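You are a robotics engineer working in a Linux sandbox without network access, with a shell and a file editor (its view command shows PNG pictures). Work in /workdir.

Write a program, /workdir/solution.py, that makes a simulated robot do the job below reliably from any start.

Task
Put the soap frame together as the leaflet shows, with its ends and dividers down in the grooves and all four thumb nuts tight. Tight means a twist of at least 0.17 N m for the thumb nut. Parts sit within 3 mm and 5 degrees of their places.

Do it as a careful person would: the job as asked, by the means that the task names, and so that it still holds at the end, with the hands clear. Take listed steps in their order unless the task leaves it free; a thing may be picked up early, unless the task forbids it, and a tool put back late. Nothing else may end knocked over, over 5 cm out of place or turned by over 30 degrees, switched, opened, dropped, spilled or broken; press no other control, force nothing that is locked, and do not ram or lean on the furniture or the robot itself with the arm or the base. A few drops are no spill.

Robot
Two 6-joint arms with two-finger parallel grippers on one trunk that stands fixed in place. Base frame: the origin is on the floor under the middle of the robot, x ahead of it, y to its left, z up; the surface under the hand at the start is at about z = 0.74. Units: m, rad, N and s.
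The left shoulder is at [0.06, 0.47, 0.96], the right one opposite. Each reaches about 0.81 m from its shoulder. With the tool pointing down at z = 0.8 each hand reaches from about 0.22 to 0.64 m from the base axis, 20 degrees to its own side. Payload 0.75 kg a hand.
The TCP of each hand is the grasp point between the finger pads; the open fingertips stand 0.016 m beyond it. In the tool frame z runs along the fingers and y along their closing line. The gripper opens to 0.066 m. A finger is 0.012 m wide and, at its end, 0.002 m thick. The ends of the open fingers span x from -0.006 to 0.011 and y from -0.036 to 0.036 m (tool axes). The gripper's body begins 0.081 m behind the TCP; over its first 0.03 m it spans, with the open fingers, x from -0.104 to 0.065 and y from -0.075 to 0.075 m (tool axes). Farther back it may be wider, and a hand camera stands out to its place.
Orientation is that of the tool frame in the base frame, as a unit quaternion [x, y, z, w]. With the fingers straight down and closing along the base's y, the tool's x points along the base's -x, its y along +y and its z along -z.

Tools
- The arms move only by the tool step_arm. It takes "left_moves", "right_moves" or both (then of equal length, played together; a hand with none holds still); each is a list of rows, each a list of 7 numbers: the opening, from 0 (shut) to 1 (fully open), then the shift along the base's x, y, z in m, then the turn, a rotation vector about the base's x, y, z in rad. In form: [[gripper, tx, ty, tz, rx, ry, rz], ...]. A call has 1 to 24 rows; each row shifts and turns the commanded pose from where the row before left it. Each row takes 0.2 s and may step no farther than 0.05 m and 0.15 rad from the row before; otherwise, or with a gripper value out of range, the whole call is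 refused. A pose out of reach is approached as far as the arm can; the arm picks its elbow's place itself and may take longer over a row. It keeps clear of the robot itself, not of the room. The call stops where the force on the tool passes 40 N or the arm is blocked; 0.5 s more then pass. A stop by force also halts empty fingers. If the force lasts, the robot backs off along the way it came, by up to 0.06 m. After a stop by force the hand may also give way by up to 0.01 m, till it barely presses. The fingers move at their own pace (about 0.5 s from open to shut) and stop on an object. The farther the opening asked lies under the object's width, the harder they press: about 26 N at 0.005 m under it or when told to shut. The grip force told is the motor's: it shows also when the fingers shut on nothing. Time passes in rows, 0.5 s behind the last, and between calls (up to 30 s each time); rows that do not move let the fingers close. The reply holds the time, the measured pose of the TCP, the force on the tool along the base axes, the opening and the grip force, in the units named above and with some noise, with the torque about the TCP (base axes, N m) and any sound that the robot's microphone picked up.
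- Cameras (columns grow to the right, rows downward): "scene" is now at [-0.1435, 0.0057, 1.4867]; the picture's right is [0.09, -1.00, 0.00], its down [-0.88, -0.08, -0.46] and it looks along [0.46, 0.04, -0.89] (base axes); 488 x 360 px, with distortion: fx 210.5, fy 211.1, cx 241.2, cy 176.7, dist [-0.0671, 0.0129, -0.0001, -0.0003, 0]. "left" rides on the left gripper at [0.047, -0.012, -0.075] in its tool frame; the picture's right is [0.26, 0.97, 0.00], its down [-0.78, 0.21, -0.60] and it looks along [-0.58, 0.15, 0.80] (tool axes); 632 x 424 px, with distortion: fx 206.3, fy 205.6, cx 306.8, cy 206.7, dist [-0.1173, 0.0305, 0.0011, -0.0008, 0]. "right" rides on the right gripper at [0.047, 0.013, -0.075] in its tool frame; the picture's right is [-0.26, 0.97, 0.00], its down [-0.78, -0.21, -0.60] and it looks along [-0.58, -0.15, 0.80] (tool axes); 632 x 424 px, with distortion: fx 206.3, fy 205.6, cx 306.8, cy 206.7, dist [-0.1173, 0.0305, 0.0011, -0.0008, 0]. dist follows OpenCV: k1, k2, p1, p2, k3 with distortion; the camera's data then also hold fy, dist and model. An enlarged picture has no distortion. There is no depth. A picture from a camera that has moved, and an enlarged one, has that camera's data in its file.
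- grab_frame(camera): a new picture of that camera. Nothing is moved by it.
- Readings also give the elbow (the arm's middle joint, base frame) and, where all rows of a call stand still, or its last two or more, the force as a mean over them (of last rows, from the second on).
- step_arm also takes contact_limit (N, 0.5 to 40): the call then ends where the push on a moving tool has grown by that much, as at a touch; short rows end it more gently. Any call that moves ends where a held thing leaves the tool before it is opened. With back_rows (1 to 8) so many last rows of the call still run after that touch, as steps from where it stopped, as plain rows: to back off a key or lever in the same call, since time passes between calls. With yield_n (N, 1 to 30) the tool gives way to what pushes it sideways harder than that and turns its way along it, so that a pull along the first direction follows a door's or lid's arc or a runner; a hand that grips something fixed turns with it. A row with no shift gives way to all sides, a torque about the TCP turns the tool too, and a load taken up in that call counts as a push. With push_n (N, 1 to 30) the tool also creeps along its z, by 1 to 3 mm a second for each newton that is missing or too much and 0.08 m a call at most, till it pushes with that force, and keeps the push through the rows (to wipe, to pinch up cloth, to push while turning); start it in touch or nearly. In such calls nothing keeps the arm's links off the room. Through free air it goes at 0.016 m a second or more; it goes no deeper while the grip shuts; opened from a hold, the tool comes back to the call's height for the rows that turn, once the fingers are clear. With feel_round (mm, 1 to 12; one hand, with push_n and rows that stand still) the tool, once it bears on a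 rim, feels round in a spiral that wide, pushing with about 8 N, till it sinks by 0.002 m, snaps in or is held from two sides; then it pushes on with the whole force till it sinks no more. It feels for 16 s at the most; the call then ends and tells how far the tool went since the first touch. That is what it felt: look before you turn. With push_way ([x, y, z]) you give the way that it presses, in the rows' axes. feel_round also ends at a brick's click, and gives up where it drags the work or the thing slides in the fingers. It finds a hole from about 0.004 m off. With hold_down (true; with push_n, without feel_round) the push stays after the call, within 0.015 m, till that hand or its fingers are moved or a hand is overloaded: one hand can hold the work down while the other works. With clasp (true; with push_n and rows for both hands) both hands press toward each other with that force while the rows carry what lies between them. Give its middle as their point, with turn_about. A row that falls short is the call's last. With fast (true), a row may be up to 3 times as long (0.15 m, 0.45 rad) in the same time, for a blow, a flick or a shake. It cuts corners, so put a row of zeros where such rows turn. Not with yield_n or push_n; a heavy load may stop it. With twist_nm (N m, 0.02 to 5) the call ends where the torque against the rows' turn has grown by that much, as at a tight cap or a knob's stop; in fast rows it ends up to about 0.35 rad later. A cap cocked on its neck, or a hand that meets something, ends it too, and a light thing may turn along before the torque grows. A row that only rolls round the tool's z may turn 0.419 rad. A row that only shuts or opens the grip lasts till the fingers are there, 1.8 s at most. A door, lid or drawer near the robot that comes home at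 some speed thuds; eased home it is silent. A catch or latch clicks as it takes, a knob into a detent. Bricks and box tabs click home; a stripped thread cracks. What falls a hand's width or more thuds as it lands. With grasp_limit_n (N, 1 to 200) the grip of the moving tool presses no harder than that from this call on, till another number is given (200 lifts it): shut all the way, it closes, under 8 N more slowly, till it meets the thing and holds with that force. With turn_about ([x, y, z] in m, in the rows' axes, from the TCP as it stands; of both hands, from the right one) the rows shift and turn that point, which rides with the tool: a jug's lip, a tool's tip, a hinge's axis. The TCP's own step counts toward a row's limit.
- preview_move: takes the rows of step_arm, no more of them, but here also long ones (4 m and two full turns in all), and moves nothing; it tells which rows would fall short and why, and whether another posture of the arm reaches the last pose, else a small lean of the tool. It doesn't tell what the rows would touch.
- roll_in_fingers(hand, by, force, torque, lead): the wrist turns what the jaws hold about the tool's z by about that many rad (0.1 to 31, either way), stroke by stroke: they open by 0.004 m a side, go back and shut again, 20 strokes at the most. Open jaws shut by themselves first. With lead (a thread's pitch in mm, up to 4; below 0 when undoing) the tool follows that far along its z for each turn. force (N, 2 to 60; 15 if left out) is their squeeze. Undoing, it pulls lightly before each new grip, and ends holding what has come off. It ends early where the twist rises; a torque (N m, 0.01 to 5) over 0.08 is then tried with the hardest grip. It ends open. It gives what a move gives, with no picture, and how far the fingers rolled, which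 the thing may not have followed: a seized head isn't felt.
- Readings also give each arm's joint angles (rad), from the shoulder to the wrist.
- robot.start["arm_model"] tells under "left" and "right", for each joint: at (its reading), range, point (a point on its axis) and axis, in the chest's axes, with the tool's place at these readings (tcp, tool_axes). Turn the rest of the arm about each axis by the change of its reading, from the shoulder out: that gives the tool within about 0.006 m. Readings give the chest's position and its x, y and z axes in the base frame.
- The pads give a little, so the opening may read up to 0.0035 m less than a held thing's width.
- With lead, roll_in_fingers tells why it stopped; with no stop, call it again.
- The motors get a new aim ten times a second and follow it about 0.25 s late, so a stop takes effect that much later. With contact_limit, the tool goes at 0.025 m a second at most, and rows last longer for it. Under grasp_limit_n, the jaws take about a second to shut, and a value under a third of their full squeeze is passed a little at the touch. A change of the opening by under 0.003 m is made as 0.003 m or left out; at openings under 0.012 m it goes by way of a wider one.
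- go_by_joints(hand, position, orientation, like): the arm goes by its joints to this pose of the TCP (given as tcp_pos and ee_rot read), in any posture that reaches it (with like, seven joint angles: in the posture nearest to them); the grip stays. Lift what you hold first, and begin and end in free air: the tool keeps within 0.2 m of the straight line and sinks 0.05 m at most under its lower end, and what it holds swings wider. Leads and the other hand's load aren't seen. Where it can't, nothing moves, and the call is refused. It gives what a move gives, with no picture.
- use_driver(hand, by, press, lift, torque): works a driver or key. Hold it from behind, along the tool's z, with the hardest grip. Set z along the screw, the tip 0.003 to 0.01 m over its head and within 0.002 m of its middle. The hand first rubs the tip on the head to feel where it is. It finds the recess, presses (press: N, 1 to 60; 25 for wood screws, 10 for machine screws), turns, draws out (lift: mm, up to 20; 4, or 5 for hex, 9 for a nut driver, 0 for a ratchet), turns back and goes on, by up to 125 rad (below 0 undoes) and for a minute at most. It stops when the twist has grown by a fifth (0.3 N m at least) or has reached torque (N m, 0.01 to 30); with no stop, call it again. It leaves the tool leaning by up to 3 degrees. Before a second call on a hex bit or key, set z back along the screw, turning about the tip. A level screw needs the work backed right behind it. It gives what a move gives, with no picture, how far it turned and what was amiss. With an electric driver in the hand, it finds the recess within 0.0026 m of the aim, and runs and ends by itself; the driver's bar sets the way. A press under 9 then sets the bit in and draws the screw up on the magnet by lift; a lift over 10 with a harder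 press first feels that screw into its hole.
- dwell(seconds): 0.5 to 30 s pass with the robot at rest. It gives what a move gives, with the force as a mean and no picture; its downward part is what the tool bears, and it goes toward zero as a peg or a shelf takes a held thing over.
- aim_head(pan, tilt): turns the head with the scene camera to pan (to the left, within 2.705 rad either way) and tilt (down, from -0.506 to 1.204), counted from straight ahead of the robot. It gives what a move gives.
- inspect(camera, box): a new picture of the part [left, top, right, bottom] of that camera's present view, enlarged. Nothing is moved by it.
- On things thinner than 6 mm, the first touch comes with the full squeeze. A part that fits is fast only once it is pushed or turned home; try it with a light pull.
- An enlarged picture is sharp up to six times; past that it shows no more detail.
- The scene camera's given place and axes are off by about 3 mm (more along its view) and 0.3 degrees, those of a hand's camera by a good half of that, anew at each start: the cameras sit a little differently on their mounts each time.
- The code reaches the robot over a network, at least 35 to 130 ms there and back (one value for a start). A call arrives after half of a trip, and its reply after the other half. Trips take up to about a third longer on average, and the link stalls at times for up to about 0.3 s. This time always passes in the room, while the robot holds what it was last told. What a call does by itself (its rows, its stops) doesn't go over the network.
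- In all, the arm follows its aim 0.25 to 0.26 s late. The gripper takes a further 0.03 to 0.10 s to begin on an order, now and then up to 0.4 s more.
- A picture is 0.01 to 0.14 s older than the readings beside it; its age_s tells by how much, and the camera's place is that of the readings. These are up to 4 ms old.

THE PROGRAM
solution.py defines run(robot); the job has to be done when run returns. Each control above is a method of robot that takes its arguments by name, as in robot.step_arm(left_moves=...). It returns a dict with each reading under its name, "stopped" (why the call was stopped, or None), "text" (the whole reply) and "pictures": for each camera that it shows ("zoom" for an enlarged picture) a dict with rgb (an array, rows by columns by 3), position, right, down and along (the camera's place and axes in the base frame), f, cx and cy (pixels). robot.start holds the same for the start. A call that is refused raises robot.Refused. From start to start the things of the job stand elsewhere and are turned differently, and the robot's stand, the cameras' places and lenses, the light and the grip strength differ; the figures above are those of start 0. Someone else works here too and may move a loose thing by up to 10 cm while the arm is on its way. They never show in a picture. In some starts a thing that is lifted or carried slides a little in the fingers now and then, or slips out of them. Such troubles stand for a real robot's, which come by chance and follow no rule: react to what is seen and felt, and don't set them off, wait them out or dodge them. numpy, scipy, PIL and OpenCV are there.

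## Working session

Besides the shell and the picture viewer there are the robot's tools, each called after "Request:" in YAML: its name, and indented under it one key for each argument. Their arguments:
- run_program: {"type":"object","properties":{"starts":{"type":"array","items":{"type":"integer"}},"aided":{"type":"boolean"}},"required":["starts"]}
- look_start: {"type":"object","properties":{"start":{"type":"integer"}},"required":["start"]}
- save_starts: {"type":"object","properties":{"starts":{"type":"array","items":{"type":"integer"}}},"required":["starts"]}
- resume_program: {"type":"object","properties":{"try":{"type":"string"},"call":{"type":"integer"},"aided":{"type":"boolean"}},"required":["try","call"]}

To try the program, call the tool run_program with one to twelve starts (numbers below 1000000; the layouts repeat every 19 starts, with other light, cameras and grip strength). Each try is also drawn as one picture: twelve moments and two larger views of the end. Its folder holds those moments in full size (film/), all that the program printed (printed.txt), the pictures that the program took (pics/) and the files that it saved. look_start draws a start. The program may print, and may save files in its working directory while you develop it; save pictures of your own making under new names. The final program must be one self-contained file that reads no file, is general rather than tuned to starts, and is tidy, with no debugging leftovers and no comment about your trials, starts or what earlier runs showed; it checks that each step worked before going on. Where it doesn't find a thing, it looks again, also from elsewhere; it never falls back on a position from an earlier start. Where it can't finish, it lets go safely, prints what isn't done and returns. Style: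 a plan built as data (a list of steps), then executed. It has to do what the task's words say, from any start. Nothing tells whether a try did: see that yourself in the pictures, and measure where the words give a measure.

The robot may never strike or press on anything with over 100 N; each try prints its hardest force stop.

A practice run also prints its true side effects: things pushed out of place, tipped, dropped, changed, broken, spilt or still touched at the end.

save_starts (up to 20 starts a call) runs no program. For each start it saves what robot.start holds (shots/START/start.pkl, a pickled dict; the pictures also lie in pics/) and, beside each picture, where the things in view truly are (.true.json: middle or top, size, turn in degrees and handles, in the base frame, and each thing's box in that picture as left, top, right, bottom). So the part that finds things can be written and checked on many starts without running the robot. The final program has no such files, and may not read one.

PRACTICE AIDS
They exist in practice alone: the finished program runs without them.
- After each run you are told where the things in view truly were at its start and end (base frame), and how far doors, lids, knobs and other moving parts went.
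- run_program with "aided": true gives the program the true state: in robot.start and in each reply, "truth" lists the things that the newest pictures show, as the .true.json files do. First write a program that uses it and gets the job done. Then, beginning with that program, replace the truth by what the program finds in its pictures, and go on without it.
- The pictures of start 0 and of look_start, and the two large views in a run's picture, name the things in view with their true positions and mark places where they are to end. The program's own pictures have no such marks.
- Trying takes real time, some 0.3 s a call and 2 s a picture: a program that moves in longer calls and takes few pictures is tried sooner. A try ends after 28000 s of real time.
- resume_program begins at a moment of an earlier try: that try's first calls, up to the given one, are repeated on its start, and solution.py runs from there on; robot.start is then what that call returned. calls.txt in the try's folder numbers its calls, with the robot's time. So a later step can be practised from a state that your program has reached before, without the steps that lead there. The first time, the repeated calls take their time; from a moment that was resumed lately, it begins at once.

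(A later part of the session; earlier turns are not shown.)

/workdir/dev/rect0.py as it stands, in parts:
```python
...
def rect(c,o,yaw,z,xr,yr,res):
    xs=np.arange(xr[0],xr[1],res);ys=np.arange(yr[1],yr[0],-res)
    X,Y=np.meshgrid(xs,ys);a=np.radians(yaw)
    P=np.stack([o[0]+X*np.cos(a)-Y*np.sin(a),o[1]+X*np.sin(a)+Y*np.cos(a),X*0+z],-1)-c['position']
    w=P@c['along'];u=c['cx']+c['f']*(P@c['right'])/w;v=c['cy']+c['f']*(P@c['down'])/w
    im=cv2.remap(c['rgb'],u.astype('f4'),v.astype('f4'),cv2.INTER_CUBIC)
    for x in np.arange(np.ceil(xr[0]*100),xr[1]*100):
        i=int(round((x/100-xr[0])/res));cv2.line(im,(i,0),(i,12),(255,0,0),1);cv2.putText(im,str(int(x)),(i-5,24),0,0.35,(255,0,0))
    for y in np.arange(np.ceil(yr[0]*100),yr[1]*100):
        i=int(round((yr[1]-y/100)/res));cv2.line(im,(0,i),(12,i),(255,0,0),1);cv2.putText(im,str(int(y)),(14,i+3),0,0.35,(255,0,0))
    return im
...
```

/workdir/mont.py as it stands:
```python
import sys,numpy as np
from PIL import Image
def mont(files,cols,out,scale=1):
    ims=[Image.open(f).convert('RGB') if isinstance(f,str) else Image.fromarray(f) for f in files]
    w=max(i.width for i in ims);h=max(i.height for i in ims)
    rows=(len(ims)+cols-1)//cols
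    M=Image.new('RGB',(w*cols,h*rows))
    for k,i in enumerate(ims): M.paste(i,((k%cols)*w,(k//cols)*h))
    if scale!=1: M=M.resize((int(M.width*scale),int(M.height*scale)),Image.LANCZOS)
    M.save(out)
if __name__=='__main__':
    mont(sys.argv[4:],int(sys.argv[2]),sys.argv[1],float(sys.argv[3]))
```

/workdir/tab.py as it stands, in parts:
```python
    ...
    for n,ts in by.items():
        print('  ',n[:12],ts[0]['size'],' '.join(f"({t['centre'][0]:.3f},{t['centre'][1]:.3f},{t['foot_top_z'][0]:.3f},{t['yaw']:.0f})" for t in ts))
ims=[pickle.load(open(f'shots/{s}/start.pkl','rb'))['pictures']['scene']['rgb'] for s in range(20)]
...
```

View /workdir/pics/m.png

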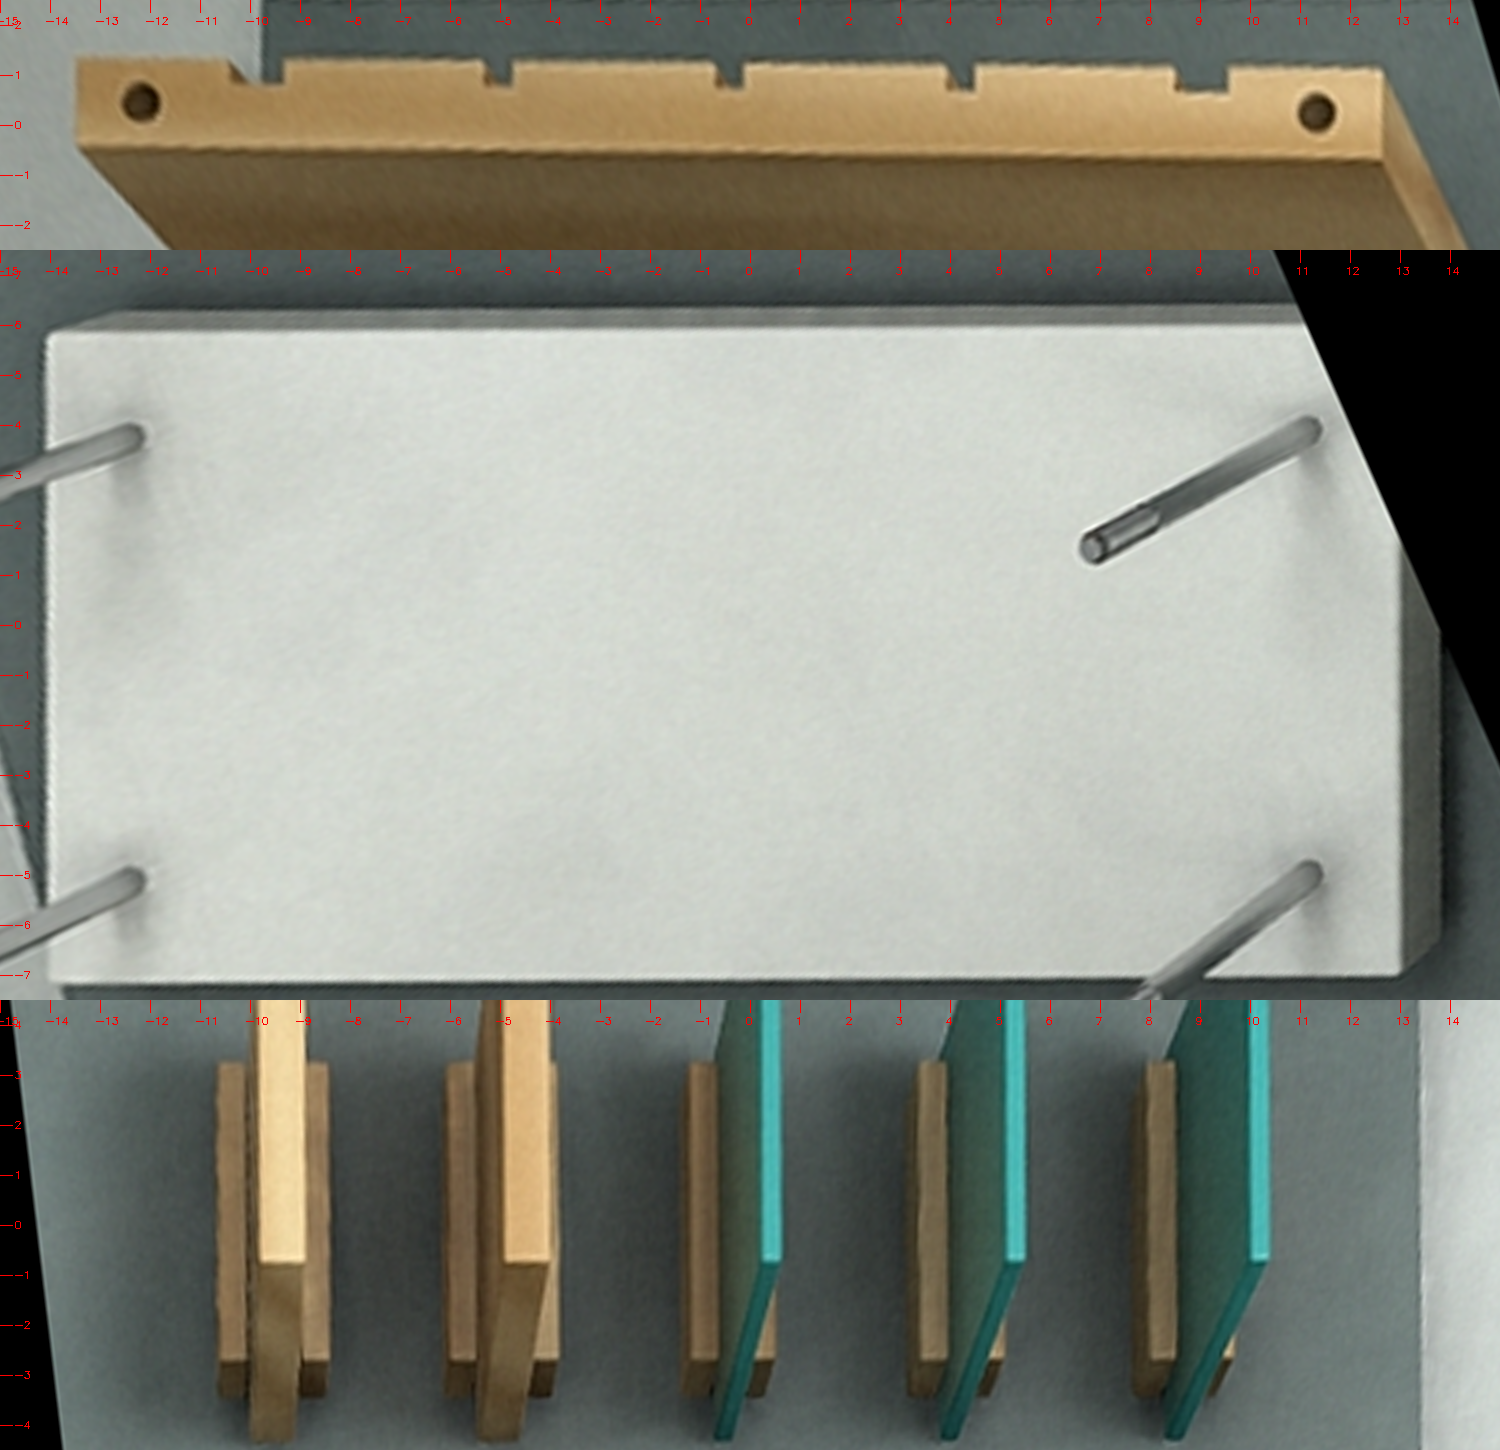

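```bash
mkdir -p /workdir/src; cd /workdir/src; cat > a_geom.py <<'E'
"""Assemble the soap frame: two sides, two ends, three dividers, four thumb nuts.

The arms are soft and their readings are some degrees off, so every part and both
hands are located by fitting edge models of the kit to the camera pictures.  The
job itself is the list PLAN at the end of this file.
"""
import itertools

import cv2
import numpy as np
from scipy.spatial import ConvexHull
from scipy.spatial.transform import Rotation

# ---------------------------------------------------------------- rigid motions

MM = 0.001
DEG = np.pi / 180
X, Y, Z = np.eye(3)
norm = np.linalg.norm


def unit(v):
    return v / norm(v, axis=-1, keepdims=True)


def wrap(angle, period=2 * np.pi):
    return (angle + period / 2) % period - period / 2


def rot(vector):
    return cv2.Rodrigues(np.asarray(vector, float))[0]


def rotvec(matrix):
    return Rotation.from_matrix(matrix).as_rotvec()


def pose(position=(0, 0, 0), rotation=None):
    t = np.eye(4)
    t[:3, 3] = position
    if rotation is not None:
        t[:3, :3] = rotation
    return t


def level(position, yaw):
    return pose(position, rot(Z * yaw))


def yaw_of(t):
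    return np.arctan2(t[1, 0], t[0, 0])


def lean_of(t):
    return np.arccos(np.clip(abs(t[2, 2]), 0, 1))


def inv(t):
    return pose(-t[:3, :3].T @ t[:3, 3], t[:3, :3].T)


def carry(t, points):
    return np.asarray(points, float) @ t[:3, :3].T + t[:3, 3]


def shifted(t, shift):
    return pose(shift) @ t


def nudged(t, step):
    """The pose moved by a shift and a turn that are given in its own axes."""
    return t @ pose(step[:3], rot(step[3:]))


def offset(a, b):
    """The step for which nudged(a, step) is b."""
    d = inv(a) @ b
    return np.r_[d[:3, 3], rotvec(d[:3, :3])]


def gap(a, b):
    """Shift and turn from pose a to pose b, in the base's axes."""
    return np.r_[b[:3, 3] - a[:3, 3], rotvec(b[:3, :3] @ a[:3, :3].T)]


def spread(shift, turn):
    """Six standard deviations, from millimetres and degrees."""
    return np.r_[np.ones(3) * shift * MM, np.ones(3) * turn * DEG]


E
cat > b_kit.py <<'E'
# ---------------------------------------------------------------- the kit

TABLE_Z = 0.740
BOARD = np.array([0.84, 0.34, 0.009])
BOARD_Z = TABLE_Z + BOARD[2]
BASE = np.array([0.27, 0.13, 0.015])
STUD_X, STUD_Y, STUD_R, STUD_TOP = 0.117, 0.0445, 0.003, 0.093
SIDE_LENGTH, SIDE_THICK, WALL = 0.26, 0.018, 0.06
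HOLE_R, GROOVE_DEPTH, GROOVE_PLAY = 0.00375, 0.005, 0.0015
PLATE_WIDTH = 0.078
THICK = {"side": SIDE_THICK, "end": 0.009, "divider": 0.004, "nut": 0.024}
GROOVES = {"end": (-0.094, 0.094), "divider": (-0.046, 0.0, 0.046)}
RACK = [(kind, 0.185 + 0.046 * i, -0.079) for i, kind in enumerate(["end"] * 2 + ["divider"] * 3)]
RAIL = np.array([0.006, 0.06, 0.014])
NUT_R, NUT_TOP, COLLAR_R, COLLAR_TOP, BORE_R = 0.0115, 0.016, 0.006, 0.006, 0.0035

# Usual colour of each material: on faces that look up, and on the others.
COLOURS = {
    "table": ((185, 188, 185), (185, 188, 185)),
    "board": ((92, 106, 104), (75, 65, 48)),
    "white": ((215, 215, 210), (120, 121, 115)),
    "wood": ((208, 168, 115), (120, 92, 52)),
    "rail": ((130, 105, 72), (70, 56, 36)),
    "teal": ((58, 170, 162), (22, 85, 78)),
    "brass": ((200, 170, 70), (105, 85, 28)),
    "steel": ((170, 170, 168), (135, 135, 132)),
    "hole": ((50, 35, 18), (50, 35, 18)),
    "robot": ((35, 35, 35), (35, 35, 35)),
}
MATERIALS = list(COLOURS)
PALETTE = np.array(list(COLOURS.values()), float).reshape(-1, 3)


class Shape:
    """Convex solids, which hide and colour things, and the edges to look for."""

    def __init__(self):
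        self.solids, self.edges, self.rings, self.rods = [], [], [], []
        self.corners = np.zeros((0, 3))

    def solid(self, material, points):
        points = np.array(points, float)
        planes = np.unique(ConvexHull(points).equations.round(7), axis=0)
        middle = (points.min(0) + points.max(0)) / 2
        radius = norm(points - middle, axis=1).max()
        self.solids.append((planes, middle, radius, MATERIALS.index(material)))
        self.corners = np.vstack([self.corners, points])
        return self

    def box(self, material, low, high):
        return self.solid(material, list(itertools.product(*zip(low, high))))

    def outline(self, polygon, low, high):
        for a, b in zip(polygon, polygon[1:] + polygon[:1]):
            self.edges += [((*a, low), (*b, low)), ((*a, high), (*b, high)), ((*a, low), (*a, high))]
        return self

    def block(self, material, low, high):
        polygon = [(low[0], low[1]), (high[0], low[1]), (high[0], high[1]), (low[0], high[1])]
        return self.box(material, low, high).outline(polygon, low[2], high[2])

    def cylinder(self, material, x, y, radius, low, high, rings=(), flanks=True):
        angles = np.arange(24) * np.pi / 12
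        self.solid(material, [(x + radius * np.cos(a), y + radius * np.sin(a), z)
                              for a in angles for z in (low, high)])
        self.rings += [(x, y, z, radius) for z in rings]
        if flanks:
            self.rods.append((x, y, low, high, radius))
        return self

    def samples(self, eye, pitch):
        """Points on the edges, `pitch` radians apart as seen from eye, and their tangents."""
        segments = list(self.edges)
        for x, y, low, high, radius in self.rods:
            across = radius * unit(np.array([eye[1] - y, x - eye[0]]))
            for dx, dy in (across, -across):
                segments.append(((x + dx, y + dy, low), (x + dx, y + dy, high)))
        points, tangents = [np.zeros((0, 3))], [np.zeros((0, 3))]
        for a, b in np.array(segments, float).reshape(-1, 2, 3):
            nearest = a + (b - a) * np.clip((eye - a) @ (b - a) / norm(b - a) ** 2, 0, 1)
            n = int(np.clip(norm(b - a) / norm(nearest - eye) / pitch + 0.7, 0, 300))
            points.append(a + np.outer((np.arange(n) + 0.5) / max(n, 1), b - a))
            tangents.append(np.tile(unit(b - a), (n, 1)))
        for x, y, z, radius in self.rings:
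            n = int(np.clip(12 * radius / norm(eye - (x, y, z)) / pitch, 6, 48))
            angles = np.arange(n) * 2 * np.pi / n
            out = np.c_[np.cos(angles), np.sin(angles), np.zeros(n)]
            points.append((x, y, z) + radius * out)
            tangents.append(np.cross(Z, out))
        return np.vstack(points), np.vstack(tangents)


def board_shape():
    shape = Shape().block("board", BOARD * (-0.5, -0.5, -1), BOARD * (0.5, 0.5, 0))
    for kind, x, y in RACK:
        for sign in (-1, 1):
            foot = np.array([x + sign * (THICK[kind] + GROOVE_PLAY + RAIL[0]) / 2, y, 0])
            shape.block("rail", foot - RAIL * (0.5, 0.5, 0), foot + RAIL * (0.5, 0.5, 1))
    return shape


def base_shape():
    shape = Shape().block("white", BASE * (-0.5, -0.5, 0), BASE * (0.5, 0.5, 1))
    for x, y in itertools.product((-STUD_X, STUD_X), (-STUD_Y, STUD_Y)):
        shape.cylinder("steel", x, y, STUD_R, BASE[2], STUD_TOP)
    return shape


def side_shape():
    """Its length lies along x and its grooves open toward +y."""
    x, y = SIDE_LENGTH / 2, SIDE_THICK / 2
    floor = y - GROOVE_DEPTH
    cuts = sorted(middle + sign * (THICK[kind] + GROOVE_PLAY) / 2
                  for kind in GROOVES for middle in GROOVES[kind] for sign in (-1, 1))
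    shape = Shape().box("wood", (-x, -y, 0), (x, floor, WALL))
    for a, b in np.reshape([-x, *cuts, x], (-1, 2)):
        shape.box("wood", (a, floor, 0), (b, y, WALL))
    polygon = [(x, y), (x, -y), (-x, -y), (-x, y)]
    for a, b in np.reshape(cuts, (-1, 2)):
        polygon += [(a, y), (a, floor), (b, floor), (b, y)]
    for hole in (-STUD_X, STUD_X):
        shape.cylinder("hole", hole, 0, HOLE_R, -2e-5, WALL + 2e-5, rings=(0, WALL), flanks=False)
    return shape.outline(polygon, 0, WALL)


def plate_shape(kind, material):
    """Its width lies along x and its thickness along y."""
    x, y = PLATE_WIDTH / 2, THICK[kind] / 2
    return Shape().block(material, (-x, -y, 0), (x, y, WALL))


def nut_shape():
    shape = Shape().cylinder("brass", 0, 0, NUT_R, COLLAR_TOP, NUT_TOP, rings=(COLLAR_TOP, NUT_TOP))
    shape.cylinder("brass", 0, 0, COLLAR_R, 0, COLLAR_TOP, rings=(0,))
    return shape.cylinder("hole", 0, 0, BORE_R, -2e-5, NUT_TOP + 2e-5, rings=(0, NUT_TOP), flanks=False)


def gripper_shape(width, margin=0.0):
    """Fingers and body of a gripper in the tool's axes."""
    shape = Shape().box("robot", (-0.104, -0.075, -0.115), (0.035, 0.075, -0.083))
    shape.box("robot", (-0.045, -0.04, -0.22), (0.04, 0.04, -0.115))
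    for sign in (-1, 1):
        points = [(x + np.sign(x) * margin, sign * (width / 2 + y + (margin if y else -margin)), z + margin)
                  for x, y, z in FINGER]
        shape.solid("robot", points)
    return shape


FINGER = [(-0.004, 0, 0.016), (0.004, 0, 0.016), (-0.004, 0.002, 0.016), (0.004, 0.002, 0.016),
          (-0.022, 0, -0.06), (0.02, 0, -0.06), (-0.022, 0.035, -0.06), (0.02, 0.035, -0.06),
          (-0.022, 0.01, -0.083), (0.02, 0.01, -0.083), (-0.022, 0.035, -0.083), (0.02, 0.035, -0.083)]
SHAPES = {"board": board_shape(), "base": base_shape(), "side": side_shape(), "nut": nut_shape(),
          "end": plate_shape("end", "wood"), "divider": plate_shape("divider", "teal")}


class Body:
    """Something with a pose, given in its parent's axes or else in the base frame."""

    def __init__(self, kind, local=None, parent=None):
        self.kind, self.shape, self.parent = kind, SHAPES.get(kind), parent
        self.local = np.eye(4) if local is None else local

    @property
    def pose(self):
        return self.local if self.parent is None else self.parent.pose @ self.local

    @pose.setter
    def pose(self, value):
        self.local = value if self.parent is None else inv(self.parent.pose) @ value

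    @property
    def place(self):
        return self.pose[:3, 3]

    def attach(self, parent):
        now = self.pose
        self.parent = parent
        self.pose = now

    def rides_on(self, other):
        return self is other or (self.parent is not None and self.parent.rides_on(other))


E
cat > c_vision.py <<'E'
# ---------------------------------------------------------------- fitting models to pictures

def camera_pose(picture):
    axes = np.c_[picture["right"], picture["down"], picture["along"]]
    return pose(picture["position"], Rotation.from_matrix(axes).as_matrix())


class View:
    """A picture and the camera (a Body) that took it."""

    def __init__(self, picture, camera):
        self.camera = camera
        self.rgb = np.asarray(picture["rgb"], np.float32)
        self.size = np.array(self.rgb.shape[1::-1])
        self.focal = np.array([picture["f"], picture.get("fy", picture["f"])])
        self.centre = np.array([picture["cx"], picture["cy"]])
        self.dist = np.array(picture.get("dist", np.zeros(5)), float)

    def project(self, points):
        p = carry(inv(self.camera.pose), points)
        x, y = np.moveaxis(p[..., :2] / np.maximum(p[..., 2:], 1e-4), -1, 0)
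        k1, k2, p1, p2, k3 = self.dist
        r2 = x * x + y * y
        gain = 1 + r2 * (k1 + r2 * (k2 + r2 * k3))
        bent = np.stack([x * gain + 2 * p1 * x * y + p2 * (r2 + 2 * x * x),
                         y * gain + 2 * p2 * x * y + p1 * (r2 + 2 * y * y)], -1)
        return bent * self.focal + self.centre

    def rays(self, pixels):
        flat = (np.asarray(pixels, float).reshape(-1, 1, 2) - self.centre) / self.focal
        if self.dist.any():
            stop = (cv2.TERM_CRITERIA_COUNT, 20, 0)
            flat = cv2.undistortPointsIter(flat, np.eye(3), self.dist, None, None, stop)
        return unit(np.c_[flat[:, 0], np.ones(len(flat))]) @ self.camera.pose[:3, :3].T

    def on_plane(self, pixels, z):
        rays, eye = self.rays(pixels), self.camera.place
        return eye + rays * ((z - eye[2]) / np.minimum(rays[:, 2:], -1e-3))

    def shows(self, pixels, border=3):
        return ((pixels > border) & (pixels < self.size - 1 - border)).all(-1)

    def colours(self, pixels):
        """Colours at an array of rows by columns of pixel positions."""
        return cv2.remap(self.rgb, pixels.astype(np.float32), None, cv2.INTER_LINEAR,
                         borderMode=cv2.BORDER_REPLICATE)


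def cast(eye, rays, bodies):
    """Distance to what each ray meets first, and that surface's row in PALETTE."""
    depth, label = np.full(len(rays), 9.0), np.zeros(len(rays), int)
    for body in bodies:
        at = body.pose
        start, ways = carry(inv(at), eye), rays @ at[:3, :3]
        for planes, middle, radius, material in body.shape.solids:
            to = middle - start
            near = np.flatnonzero(to @ to - (ways @ to) ** 2 < radius ** 2)
            if not len(near):
                continue
            slope = ways[near] @ planes[:, :3].T + 1e-12
            t = -(planes[:, :3] @ start + planes[:, 3]) / slope
            entries = np.where(slope < 0, t, -9.0)
            entry = entries.max(1)
            hit = (entry > 0) & (entry < np.where(slope > 0, t, 9.0).min(1)) & (entry < depth[near])
            upward = planes[entries[hit].argmax(1), :3] @ at[2, :3] > 0.7
            depth[near[hit]] = entry[hit]
            label[near[hit]] = 2 * material + ~upward
    return depth, label


def contrast_filters():
    """For each pair of surfaces, the colour weights that read 1 on a step between them."""
    filters = np.zeros((len(PALETTE), len(PALETTE), 3))
    for (i, a), (j, b) in itertools.permutations(enumerate(PALETTE), 2):
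        scatter = 0.03 * (np.outer(a, a) + np.outer(b, b)) + 400 * np.eye(3)
        weights = np.linalg.solve(scatter, b - a)
        if weights @ (b - a) > 0.7:
            filters[i, j] = weights / (weights @ (b - a))
    return filters


FILTERS = contrast_filters()
ROBOT = MATERIALS.index("robot")


class Edges:
    """The visible edge points of some bodies in one view, and steps in colour near them."""

    def __init__(self, view, bodies, scenery, pitch):
        self.view, self.bodies = view, bodies
        eye = view.camera.place
        points, tangents, owner = [], [], []
        for i, body in enumerate(bodies):
            at = body.pose
            p, t = body.shape.samples(carry(inv(at), eye), pitch / view.focal[0] * (1 + (body.kind == "board")))
            points.append(carry(at, p))
            tangents.append(t @ at[:3, :3].T)
            owner.append(np.full(len(p), i))
        self.points, self.owner = np.vstack(points), np.concatenate(owner)
        self.pixels = view.project(self.points)
        along = view.project(self.points + 1e-5 * np.vstack(tangents)) - self.pixels + 1e-12
        self.normals = unit(along)[:, ::-1] * (1, -1)
        self.filters = np.zeros_like(self.points)
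        self.keep(view.shows(self.pixels))
        if not len(self.points):
            return
        rays = view.rays([self.pixels + k * self.normals for k in (-1.2, 0, 1.2)])
        depth, label = (a.reshape(3, -1) for a in cast(eye, rays, scenery))
        self.filters = FILTERS[label[0], label[2]]
        unhidden = depth[1] > norm(self.points - eye, axis=1) - 1.5 * MM
        self.keep(unhidden & self.filters.any(1) & (label // 2 != ROBOT).all(0))

    def keep(self, chosen):
        for name in ("points", "owner", "pixels", "normals", "filters"):
            setattr(self, name, getattr(self, name)[chosen])

    def jacobian(self, frames):
        """How far each point goes across its edge, in pixels, when the frames are nudged."""
        slopes = [self.view.project(self.points + 1e-5 * axis) - self.pixels for axis in (X, Y, Z)]
        pull = np.einsum("anp,np->na", slopes, self.normals) / 1e-5
        blocks = []
        for frame in frames:
            sign = np.array([int(b.rides_on(frame)) for b in self.bodies]) - self.view.camera.rides_on(frame)
            at = frame.pose
            lever = np.cross(self.points - at[:3, 3], pull)
            blocks.append(sign[self.owner, None] * np.c_[pull @ at[:3, :3], lever @ at[:3, :3]])
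        return np.hstack(blocks)

    def search(self, reach, count=4):
        """Offsets and weights of the best few steps within `reach` pixels of each point."""
        half = int(reach.max()) + 3
        steps = np.arange(-half, half + 1)
        line = self.pixels[:, None] + steps[:, None] * self.normals[:, None]
        along = self.normals[:, None, ::-1] * (1, -1)
        profile = sum(self.view.colours(line + k * along) for k in (-1, 0, 1)) / 3
        change = profile[:, 2:] - profile[:, :-2]
        response = np.einsum("nsc,nc->ns", change, self.filters)
        response = cv2.GaussianBlur(response, (5, 1), 0.8)
        before, here, after = response[:, :-2], response[:, 1:-1], response[:, 2:]
        at = steps[2:-2] + 0.5 * (after - before) / np.maximum(2 * here - before - after, 1e-6)
        peak = (here > before) & (here >= after) & (abs(at) <= reach[:, None])
        strength = np.where(peak, np.clip((here - 0.05) / 0.25, 0, 1) + 0.01 * here * (here > 0.05), 0)
        best = np.argsort(-strength, axis=1)[:, :count]
        return np.take_along_axis(at * peak, best, 1), np.take_along_axis(strength, best, 1)


def best_step(jac, offsets, weights, home, starts):
    """The step, in standard deviations, that lays most points on steps in colour."""
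    n = jac.shape[1]
    x = np.random.default_rng(0).normal(size=(starts, n)) * (np.arange(starts) > 0)[:, None]
    width = norm(jac, axis=1)
    for share in ((0.5, 0.35, 0.25, 0.17, 0.11, 0.07, 0.04, 0.02) if starts > 1 else ()) + (0, 0, 0, 0):
        var = (share * width) ** 2 + 1.0
        miss = offsets - (x @ jac.T)[:, :, None]
        p = weights * np.exp(-0.5 * miss ** 2 / var[:, None])
        total = p.sum(2)
        trust = 0.3 * total / (total + 0.1) / var
        aim = (p * offsets).sum(2) / (total + 1e-12)
        weighted = trust[:, None, :] * jac.T
        info = weighted @ jac + np.eye(n)
        x = np.linalg.solve(info, weighted @ aim[:, :, None] + home[:, None])[:, :, 0]
    best = np.argmax(0.3 * np.log(total + 0.1).sum(1) - 0.5 * ((x - home) ** 2).sum(1))
    return x[best], info[best]


class Fit:
    """Moves the frames in `loose`, each within its standard deviations, till the edges of
    `bodies` lie on those in the views.  All of `scenery` may hide them."""

    def __init__(self, views, bodies, scenery, loose, wide=True):
        frames = list(loose)
        scale = np.concatenate([loose[f] for f in frames]) + 1e-9
        self.before = {f: f.local for f in frames}
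        self.tally = {body: np.zeros(2) for body in bodies}
        self.doubt = dict(loose)
        self.sets = []
        rounds = [(1.0, 16, 12), (0.25, 6, 9)] if wide else [(1.0, 2, 9)]
        for share, starts, pitch in rounds + [(0, 1, 7)]:
            sets = [e for e in (Edges(v, bodies, scenery, pitch) for v in views) if len(e.points)]
            if not sets:
                return
            jacs = [e.jacobian(frames) * scale for e in sets]
            found = [e.search(np.clip(2.5 * share * norm(j, axis=1), 0, 90) + 3) for e, j in zip(sets, jacs)]
            jac, (offsets, weights) = np.vstack(jacs), map(np.vstack, zip(*found))
            home = np.concatenate([offset(f.local, self.before[f]) for f in frames])
            home = np.where(scale > 1e-8, home / scale, 0)
            step, info = best_step(jac, offsets, weights, home, starts, share)
            for frame, part in zip(frames, (step * scale).reshape(-1, 6)):
                frame.local = nudged(frame.local, part)
        matched = ((abs(offsets - (jac @ step)[:, None]) < 1.5) & (weights > 0.1)).any(1)
        owner = np.concatenate([e.owner for e in sets])
        for i, body in enumerate(bodies):
            self.tally[body] = np.array([matched[owner == i].sum(), (owner == i).sum()])
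        self.doubt = dict(zip(frames, (np.sqrt(np.diag(np.linalg.inv(info))) * scale).reshape(-1, 6)))
        self.sets, self.matched, self.last = sets, matched, (jac, offsets, weights, step)  # DEV

    def matches(self, *bodies):
        return sum(self.tally[b][0] for b in bodies or self.tally)

    def share(self, *bodies):
        """The part of these bodies' visible edges that the pictures bear out."""
        return self.matches(*bodies) / max(sum(self.tally[b][1] for b in bodies or self.tally), 1)

    def undo(self):
        for frame, local in self.before.items():
            frame.local = local


E
python3 - <<'E'
import re
s=open('/workdir/src/c_vision.py').read()
s=s.replace('def best_step(jac, offsets, weights, home, starts):','def best_step(jac, offsets, weights, home, starts, span):')
s=s.replace("x = np.random.default_rng(0).normal(size=(starts, n)) * (np","x = span * np.random.default_rng(0).normal(size=(starts, n)) * (np")
s=s.replace("width = norm(jac, axis=1)\n","width = span * norm(jac, axis=1)\n")
open('/workdir/src/c_vision.py','w').write(s)
E
cd /workdir/dev; cat > lib.py <<'E'
import glob,json,pickle,sys,time
from PIL import Image
sys.path.insert(0,'/workdir')
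from mont import mont
for f in sorted(glob.glob('/workdir/src/[a-y]_*.py')): exec(compile(open(f).read(),f,'exec'))
np.set_printoptions(precision=2,suppress=True,linewidth=200)
def load(f):
    f=f.replace('.png','')
    c=json.load(open(f+'.json'));c['rgb']=np.array(Image.open(f+'.png').convert('RGB'));return c
def show(t): return np.r_[t[:3]/MM,t[3:]/DEG]
def draw(fit,k=2):
    out=[];i=0
    for e in fit.sets:
        im=cv2.resize(e.view.rgb.clip(0,255).astype('u1'),None,fx=k,fy=k,interpolation=cv2.INTER_CUBIC)
        for p in e.pixels:
            cv2.circle(im,tuple(int(v) for v in ((p+0.5)*k-0.5)*16),16,(0,255,0) if fit.matched[i] else (255,0,0),-1,cv2.LINE_AA,4);i+=1
        out.append(im)
    return out
KIND={'studded frame base':'base','grooved side':'side','end board':'end','divider':'divider','thumb nut':'nut','soap frame work board':'board'}
def truth_bodies(s):
    T={}
    for c in ['scene','left','right']:
        for t in json.load(open(f'/workdir/shots/{s%19}/pics/000_{c}.true.json'))['things']: T[(t['name'],tuple(t['centre']))]=t
    B=[]
    for t in T.values():
        k=KIND.get(t['name'])
        if k: B.append(Body(k,level([*t['centre'][:2],BOARD_Z if k=='board' else t['foot_top_z'][0]],(t['yaw']+(90 if k in('end','divider') else 0))*DEG)))
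    return B
E
cat > t1.py <<'E'
from lib import *
B=truth_bodies(0)
d='/workdir/runs/003_start0/pics/'
P=[load(d+n) for n in ('003_scene','009_zoom','010_zoom','011_zoom')]
head=Body('head',camera_pose(P[0]))
V=[View(p,Body('cam',inv(head.pose)@camera_pose(p),head)) for p in P]
t=time.time()
f=Fit(V,B,B,{head:spread(4,0.4)})
print(time.time()-t,show(offset(f.before[head],head.local)),f.share())
L={b:spread([1,1,0],[0,0,0.4*(b.kind!='nut')]) for b in B};L[head]=spread(4,.4)
f=Fit(V,B,B,L,wide=False)
print(time.time()-t,show(offset(camera_pose(P[0]),head.local)),show(f.doubt[head]))
for b in B: print(b.kind,show(offset(f.before[b],b.local)),f.tally[b],show(f.doubt[b]))
pickle.dump([(b.kind,b.pose) for b in B],open('B0.pkl','wb'))
mont(draw(f),2,'/workdir/pics/m.png',0.85)
E
python3 t1.py
```

```text
0.21605992317199707 [-2.93  1.19 -3.37 -0.1   0.37 -0.03] 0.8597842835130971
0.37505435943603516 [-2.26 -0.12 -3.83 -0.18  0.31 -0.06] [1.09 1.31 0.49 0.08 0.07 0.05]
base [-2.36 -1.28  0.   -0.    0.    0.07] [397 422] [0.37 0.32 0.   0.   0.   0.08]
side [ 0.15  0.43 -0.   -0.    0.    0.24] [224 235] [0.44 0.58 0.   0.   0.   0.13]
side [-0.15 -0.43 -0.    0.    0.   -0.4 ] [254 259] [0.42 0.57 0.   0.   0.   0.12]
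end [-0.37 -0.26 -0.    0.   -0.   -0.02] [133 136] [0.5  0.33 0.   0.   0.   0.21]
end [-0.09 -0.36 -0.    0.   -0.    0.1 ] [78 79] [0.56 0.34 0.   0.   0.   0.26]
divider [ 0.05 -0.27  0.    0.    0.   -0.07] [72 76] [0.62 0.34 0.   0.   0.   0.25]
divider [ 0.1  -0.32  0.    0.    0.   -0.1 ] [75 76] [0.59 0.34 0.   0.   0.   0.25]
divider [ 0.17 -0.36  0.    0.    0.   -0.16] [76 76] [0.57 0.35 0.   0.   0.   0.25]
nut [ 0.62 -0.42 -0.    0.    0.    0.  ] [53 60] [0.54 0.46 0.   0.   0.   0.  ]
nut [ 0.02 -0.06  0.    0.    0.    0.  ] [ 9 11] [0.98 0.98 0.   0.   0.   0.  ]
nut [ 0.18 -0.2   0.    0.    0.    0.  ] [56 67] [0.43 0.5  0.   0.   0.   0.  ]
nut [-0.68 -0.27  0.    0.    0.    0.  ] [64 73] [0.39 0.41 0.   0.   0.   0.  ]
board [ 0.01 -0.4  -0.   -0.   -0.    0.13] [366 371] [0.31 0.4  0.   0.   0.   0.08]
```

View /workdir/pics/m.png

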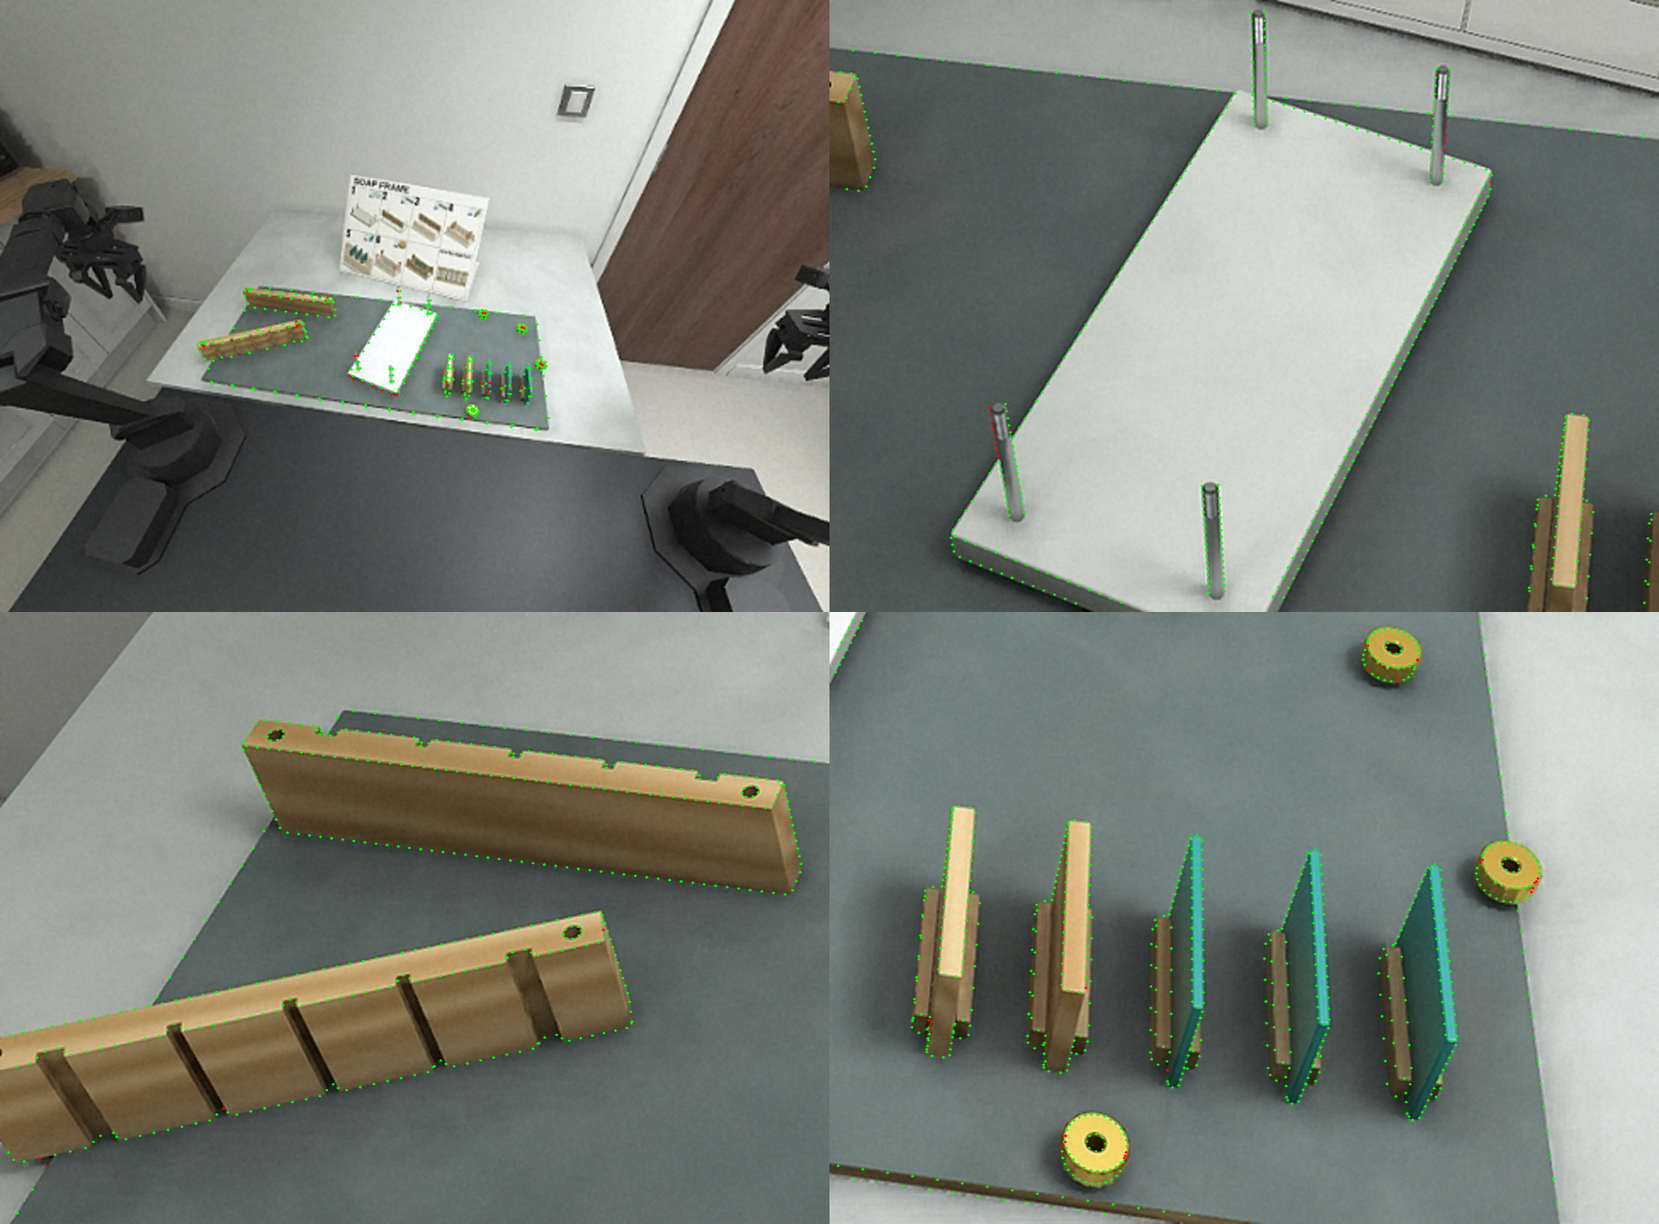

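```bash
cd /workdir/dev; sed -i 's/BASE = np.array(\[0.27, 0.13, 0.015\])/BASE = np.array([0.27, 0.13, 0.018])/' ../src/b_kit.py; python3 t1.py | sed -n 2,3p; cat > t2.py <<'E'
from lib import *
import kin0
B=[Body(k,p) for k,p in pickle.load(open('B0.pkl','rb'))]
d='/workdir/runs/004_start0/'
L=pickle.load(open(d+'log.pkl','rb'))
pics=sorted(glob.glob(d+'pics/*.png'))[3:]
r=L[0][4];i=0;ims=[];err={'left':np.eye(4),'right':np.eye(4)};out=[]
for n,name,tag,k,rr,c,t in L[1:]:
    if name=='step_arm': r=rr;tg=tag;continue
    p=load(pics[i]);i+=1;h=k['camera']
    read=pose(r[h+'_tcp_pos'],Rotation.from_quat(r[h+'_ee_rot']).as_matrix())
    mount=inv(read)@camera_pose(p)
    hand=Body('hand',read.copy()); hand.shape=gripper_shape(r[h+'_width'],0.001)
    v=View(p,Body('cam',mount,hand))
    if name=='inspect': hand.pose=last
    f=Fit([v],B,B+[hand],{hand:spread(6,3) if name!='inspect' else spread(1,.3)})
    f=Fit([v],B,B+[hand],{hand:spread(3,1) if name!='inspect' else spread(1,.3)})
    last=hand.pose
    print(n,h,tg,'mount',mount[:3,3]/MM,'true-read',show(gap(read,hand.pose)),'%.2f'%f.share(),f.matches(),show(f.doubt[hand]))
    out.append((n,name,h,pics[i-1],mount,hand.pose,r[h+'_width']))
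    if n in(3,126,128,132,136,138,140,144,145): ims+=draw(f,1)
pickle.dump(out,open('hv.pkl','wb'))
mont(ims,3,'/workdir/pics/m.png',1)
E
python3 t2.py
```

```text
0.3863859176635742 [-3.22  0.65 -4.63 -0.11  0.36 -0.08] [1.09 1.31 0.49 0.08 0.07 0.05]
base [-1.2  -0.82 -0.    0.    0.    0.09] [393 419] [0.37 0.32 0.   0.   0.   0.09]
3 left go mount [ 46.67 -12.85 -74.46] true-read [ 2.08  0.23  2.28  2.06 -0.97 -1.78] 0.94 361 [0.29 0.69 0.39 0.18 0.11 0.07]
9 left step01 mount [ 46.96 -12.32 -74.63] true-read [ 2.36  0.15  2.28  2.07 -0.99 -1.77] 0.93 360 [0.29 0.7  0.4  0.18 0.12 0.07]
13 left step01 mount [ 46.47 -12.71 -74.6 ] true-read [ 2.1   0.22  2.35  2.04 -0.95 -1.73] 0.94 367 [0.29 0.68 0.39 0.18 0.11 0.07]
16 left step0-1 mount [ 46.64 -12.25 -74.58] true-read [ 2.34  0.05  2.24  2.05 -0.94 -1.76] 0.95 369 [0.28 0.66 0.38 0.17 0.11 0.07]
20 left step0-1 mount [ 46.87 -12.3  -74.84] true-read [ 2.18  0.32  1.91  2.04 -1.   -1.85] 0.95 355 [0.27 0.66 0.36 0.17 0.11 0.07]
23 left step0-1 mount [ 46.56 -12.3  -74.64] true-read [ 2.1   0.1   1.99  2.01 -1.   -1.86] 0.94 351 [0.27 0.68 0.36 0.17 0.11 0.07]
27 left step0-1 mount [ 46.59 -12.61 -74.76] true-read [ 1.93  0.3   1.93  2.02 -1.06 -1.89] 0.95 348 [0.27 0.69 0.37 0.18 0.11 0.07]
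30 left step01 mount [ 46.39 -12.65 -74.78] true-read [ 2.05  0.11  1.91  2.02 -1.03 -1.87] 0.96 350 [0.27 0.69 0.37 0.18 0.11 0.07]
34 left step01 mount [ 46.46 -12.51 -74.58] true-read [ 2.14  0.21  2.13  2.06 -0.98 -1.79] 0.94 354 [0.29 0.71 0.39 0.18 0.11 0.07]
37 left step11 mount [ 46.69 -12.38 -74.46] true-read [ 2.44  0.18  2.21  2.06 -0.96 -1.79] 0.94 356 [0.29 0.67 0.39 0.18 0.12 0.07]
41 left step11 mount [ 46.76 -12.42 -74.42] true-read [ 3.92  0.07  2.09  2.1  -0.6  -1.67] 0.94 360 [0.29 0.72 0.34 0.19 0.11 0.08]
44 left step1-1 mount [ 46.55 -12.42 -74.66] true-read [ 4.26  0.07  2.1   2.11 -0.53 -1.63] 0.94 358 [0.3  0.74 0.34 0.19 0.11 0.09]
48 left step1-1 mount [ 46.61 -12.27 -74.86] true-read [ 2.48  0.1   2.01  2.06 -0.98 -1.8 ] 0.95 358 [0.29 0.68 0.38 0.18 0.11 0.07]
51 left step1-1 mount [ 46.78 -12.71 -74.61] true-read [ 2.22  0.27  2.25  2.04 -0.98 -1.77] 0.94 360 [0.29 0.72 0.4  0.18 0.12 0.07]
55 left step1-1 mount [ 46.35 -12.39 -74.6 ] true-read [ 2.14  0.06  1.99  2.06 -1.08 -1.79] 0.95 355 [0.29 0.79 0.41 0.2  0.12 0.07]
58 left step11 mount [ 46.94 -12.41 -74.53] true-read [ 2.12  0.37  2.17  2.06 -1.06 -1.79] 0.94 351 [0.29 0.78 0.41 0.2  0.12 0.07]
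62 left step11 mount [ 46.94 -12.35 -74.54] true-read [ 2.32  0.28  2.09  2.07 -0.99 -1.8 ] 0.93 353 [0.28 0.71 0.38 0.18 0.11 0.07]
65 left step21 mount [ 46.68 -12.41 -74.8 ] true-read [ 2.21  0.09  1.93  2.04 -0.98 -1.81] 0.94 355 [0.28 0.7  0.38 0.18 0.11 0.07]
69 left step21 mount [ 46.81 -12.38 -74.55] true-read [ 2.46  0.15  2.13  2.05 -0.98 -1.79] 0.94 351 [0.29 0.69 0.39 0.18 0.12 0.07]
72 left step2-1 mount [ 46.81 -12.38 -74.55] true-read [ 2.3   0.23  2.16  2.04 -1.01 -1.81] 0.94 351 [0.29 0.69 0.39 0.18 0.12 0.07]
76 left step2-1 mount [ 46.76 -12.64 -74.64] true-read [ 2.03  0.3   2.18  2.06 -1.   -1.8 ] 0.94 353 [0.28 0.7  0.38 0.18 0.11 0.07]
79 left step2-1 mount [ 46.55 -12.45 -74.44] true-read [ 2.24  0.13  2.17  2.05 -1.   -1.8 ] 0.94 355 [0.27 0.7  0.38 0.18 0.11 0.07]
83 left step2-1 mount [ 46.84 -12.73 -74.77] true-read [ 2.01  0.35  1.95  2.05 -1.04 -1.86] 0.94 354 [0.26 0.68 0.37 0.18 0.11 0.07]
86 left step21 mount [ 46.77 -12.3  -74.46] true-read [ 2.2   0.11  2.26  2.05 -1.   -1.85] 0.94 351 [0.26 0.67 0.36 0.17 0.11 0.07]
90 left step21 mount [ 46.52 -12.17 -74.67] true-read [ 2.36  0.05  1.99  2.04 -0.97 -1.82] 0.95 356 [0.27 0.67 0.37 0.17 0.11 0.07]
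93 left yaw1 mount [ 46.62 -12.22 -74.68] true-read [ 2.19  0.22  1.99  2.04 -1.   -1.84] 0.96 355 [0.28 0.68 0.37 0.18 0.11 0.07]
97 left yaw1 mount [ 46.76 -12.2  -74.4 ] true-read [ 2.46  0.2   2.19  2.02 -1.   -1.82] 0.95 352 [0.28 0.69 0.37 0.18 0.11 0.07]
100 left yaw-1 mount [ 46.76 -12.2  -74.4 ] true-read [ 2.46  0.2   2.2   2.02 -1.   -1.82] 0.95 352 [0.28 0.69 0.37 0.18 0.11 0.07]
104 left yaw-1 mount [ 46.71 -12.38 -74.36] true-read [ 2.43  0.27  2.32  2.06 -0.97 -1.8 ] 0.95 354 [0.28 0.68 0.37 0.17 0.11 0.07]
107 left yaw-1 mount [ 46.68 -12.54 -74.68] true-read [ 2.31  0.12  2.16  2.05 -0.97 -1.82] 0.95 358 [0.27 0.67 0.37 0.17 0.11 0.07]
111 left yaw-1 mount [ 46.64 -12.35 -74.84] true-read [ 2.45  0.24  2.08  2.06 -0.99 -1.81] 0.95 358 [0.26 0.67 0.37 0.17 0.11 0.07]
114 left yaw1 mount [ 46.91 -12.54 -74.7 ] true-read [ 2.29  0.29  2.12  2.04 -1.   -1.83] 0.94 357 [0.26 0.67 0.37 0.17 0.11 0.07]
118 left yaw1 mount [ 46.97 -12.51 -74.61] true-read [ 2.13  0.44  2.29  2.05 -1.   -1.83] 0.95 356 [0.27 0.67 0.37 0.17 0.11 0.07]
120 left yawbig mount [ 46.76 -12.13 -74.43] true-read [ 3.06 -0.23  2.31  2.08 -0.54 -1.64] 0.88 193 [0.52 0.46 0.44 0.12 0.17 0.09]
122 left yawbig mount [ 46.37 -12.41 -74.68] true-read [ 0.14  2.    2.64  1.82 -0.89 -1.82] 0.97 275 [0.43 0.34 0.24 0.08 0.17 0.06]
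124 left yawbig mount [ 46.78 -12.4  -74.78] true-read [ 1.35  3.64  2.48  1.76 -0.65 -1.78] 0.91 211 [0.33 0.54 0.32 0.14 0.11 0.07]
126 left yawbig mount [ 46.97 -12.72 -74.67] true-read [ 3.57  4.42  2.25  1.78 -0.41 -1.85] 0.92 344 [0.27 0.7  0.39 0.18 0.1  0.08]
128 left yawbig mount [ 46.51 -12.23 -74.85] true-read [ 4.04  4.18  2.64  1.83 -0.54 -1.87] 0.89 254 [0.58 0.46 0.42 0.1  0.15 0.09]
130 left  mount [ 46.86 -12.4  -74.21] true-read [-0.39  2.25  3.9   1.75  0.72 -1.77] 0.93 411 [0.27 0.34 0.41 0.13 0.06 0.05]
132 left  mount [ 46.69 -12.25 -74.33] true-read [-0.95  2.12  3.87  1.68  0.67 -1.95] 0.91 421 [0.19 0.2  0.29 0.11 0.05 0.05]
133 left  mount [ 46.69 -12.25 -74.23] true-read [-1.47  2.16  4.11  1.72  0.51 -2.06] 1.00 271 [0.21 0.08 0.22 0.07 0.19 0.06]
135 left  mount [ 46.74 -12.54 -74.48] true-read [-0.27  3.04  3.03  1.9   0.17 -1.89] 0.90 319 [0.19 0.21 0.38 0.13 0.07 0.05]
136 left  mount [ 46.74 -12.44 -74.58] true-read [-0.68  2.7   3.59  2.24  0.17 -1.94] 0.97 230 [0.22 0.1  0.26 0.07 0.21 0.09]
138 left  mount [ 46.54 -12.31 -74.51] true-read [ 0.39  1.77  2.62  2.67  0.31 -1.78] 0.89 174 [0.49 0.39 0.53 0.17 0.25 0.1 ]
140 right  mount [ 46.67  11.59 -77.57] true-read [-2.35  6.76 -1.19  2.6   0.54 -3.23] 0.88 457 [0.26 0.22 0.24 0.1  0.12 0.08]
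141 right  mount [ 46.67  11.59 -77.57] true-read [-0.64  7.01 -0.62  2.9   1.04 -3.28] 0.54 80 [0.88 0.79 0.78 0.12 0.14 0.16]
144 right  mount [ 46.89  10.78 -77.23] true-read [ 0.24  4.12 -2.1   3.09 -0.45 -3.31] 0.77 103 [0.44 0.46 0.59 0.54 0.46 0.26]
145 right  mount [ 46.89  10.77 -76.93] true-read [-0.13  4.42 -1.31  2.83  0.09 -3.49] 0.55 88 [0.32 0.21 0.47 0.15 0.14 0.19]
```

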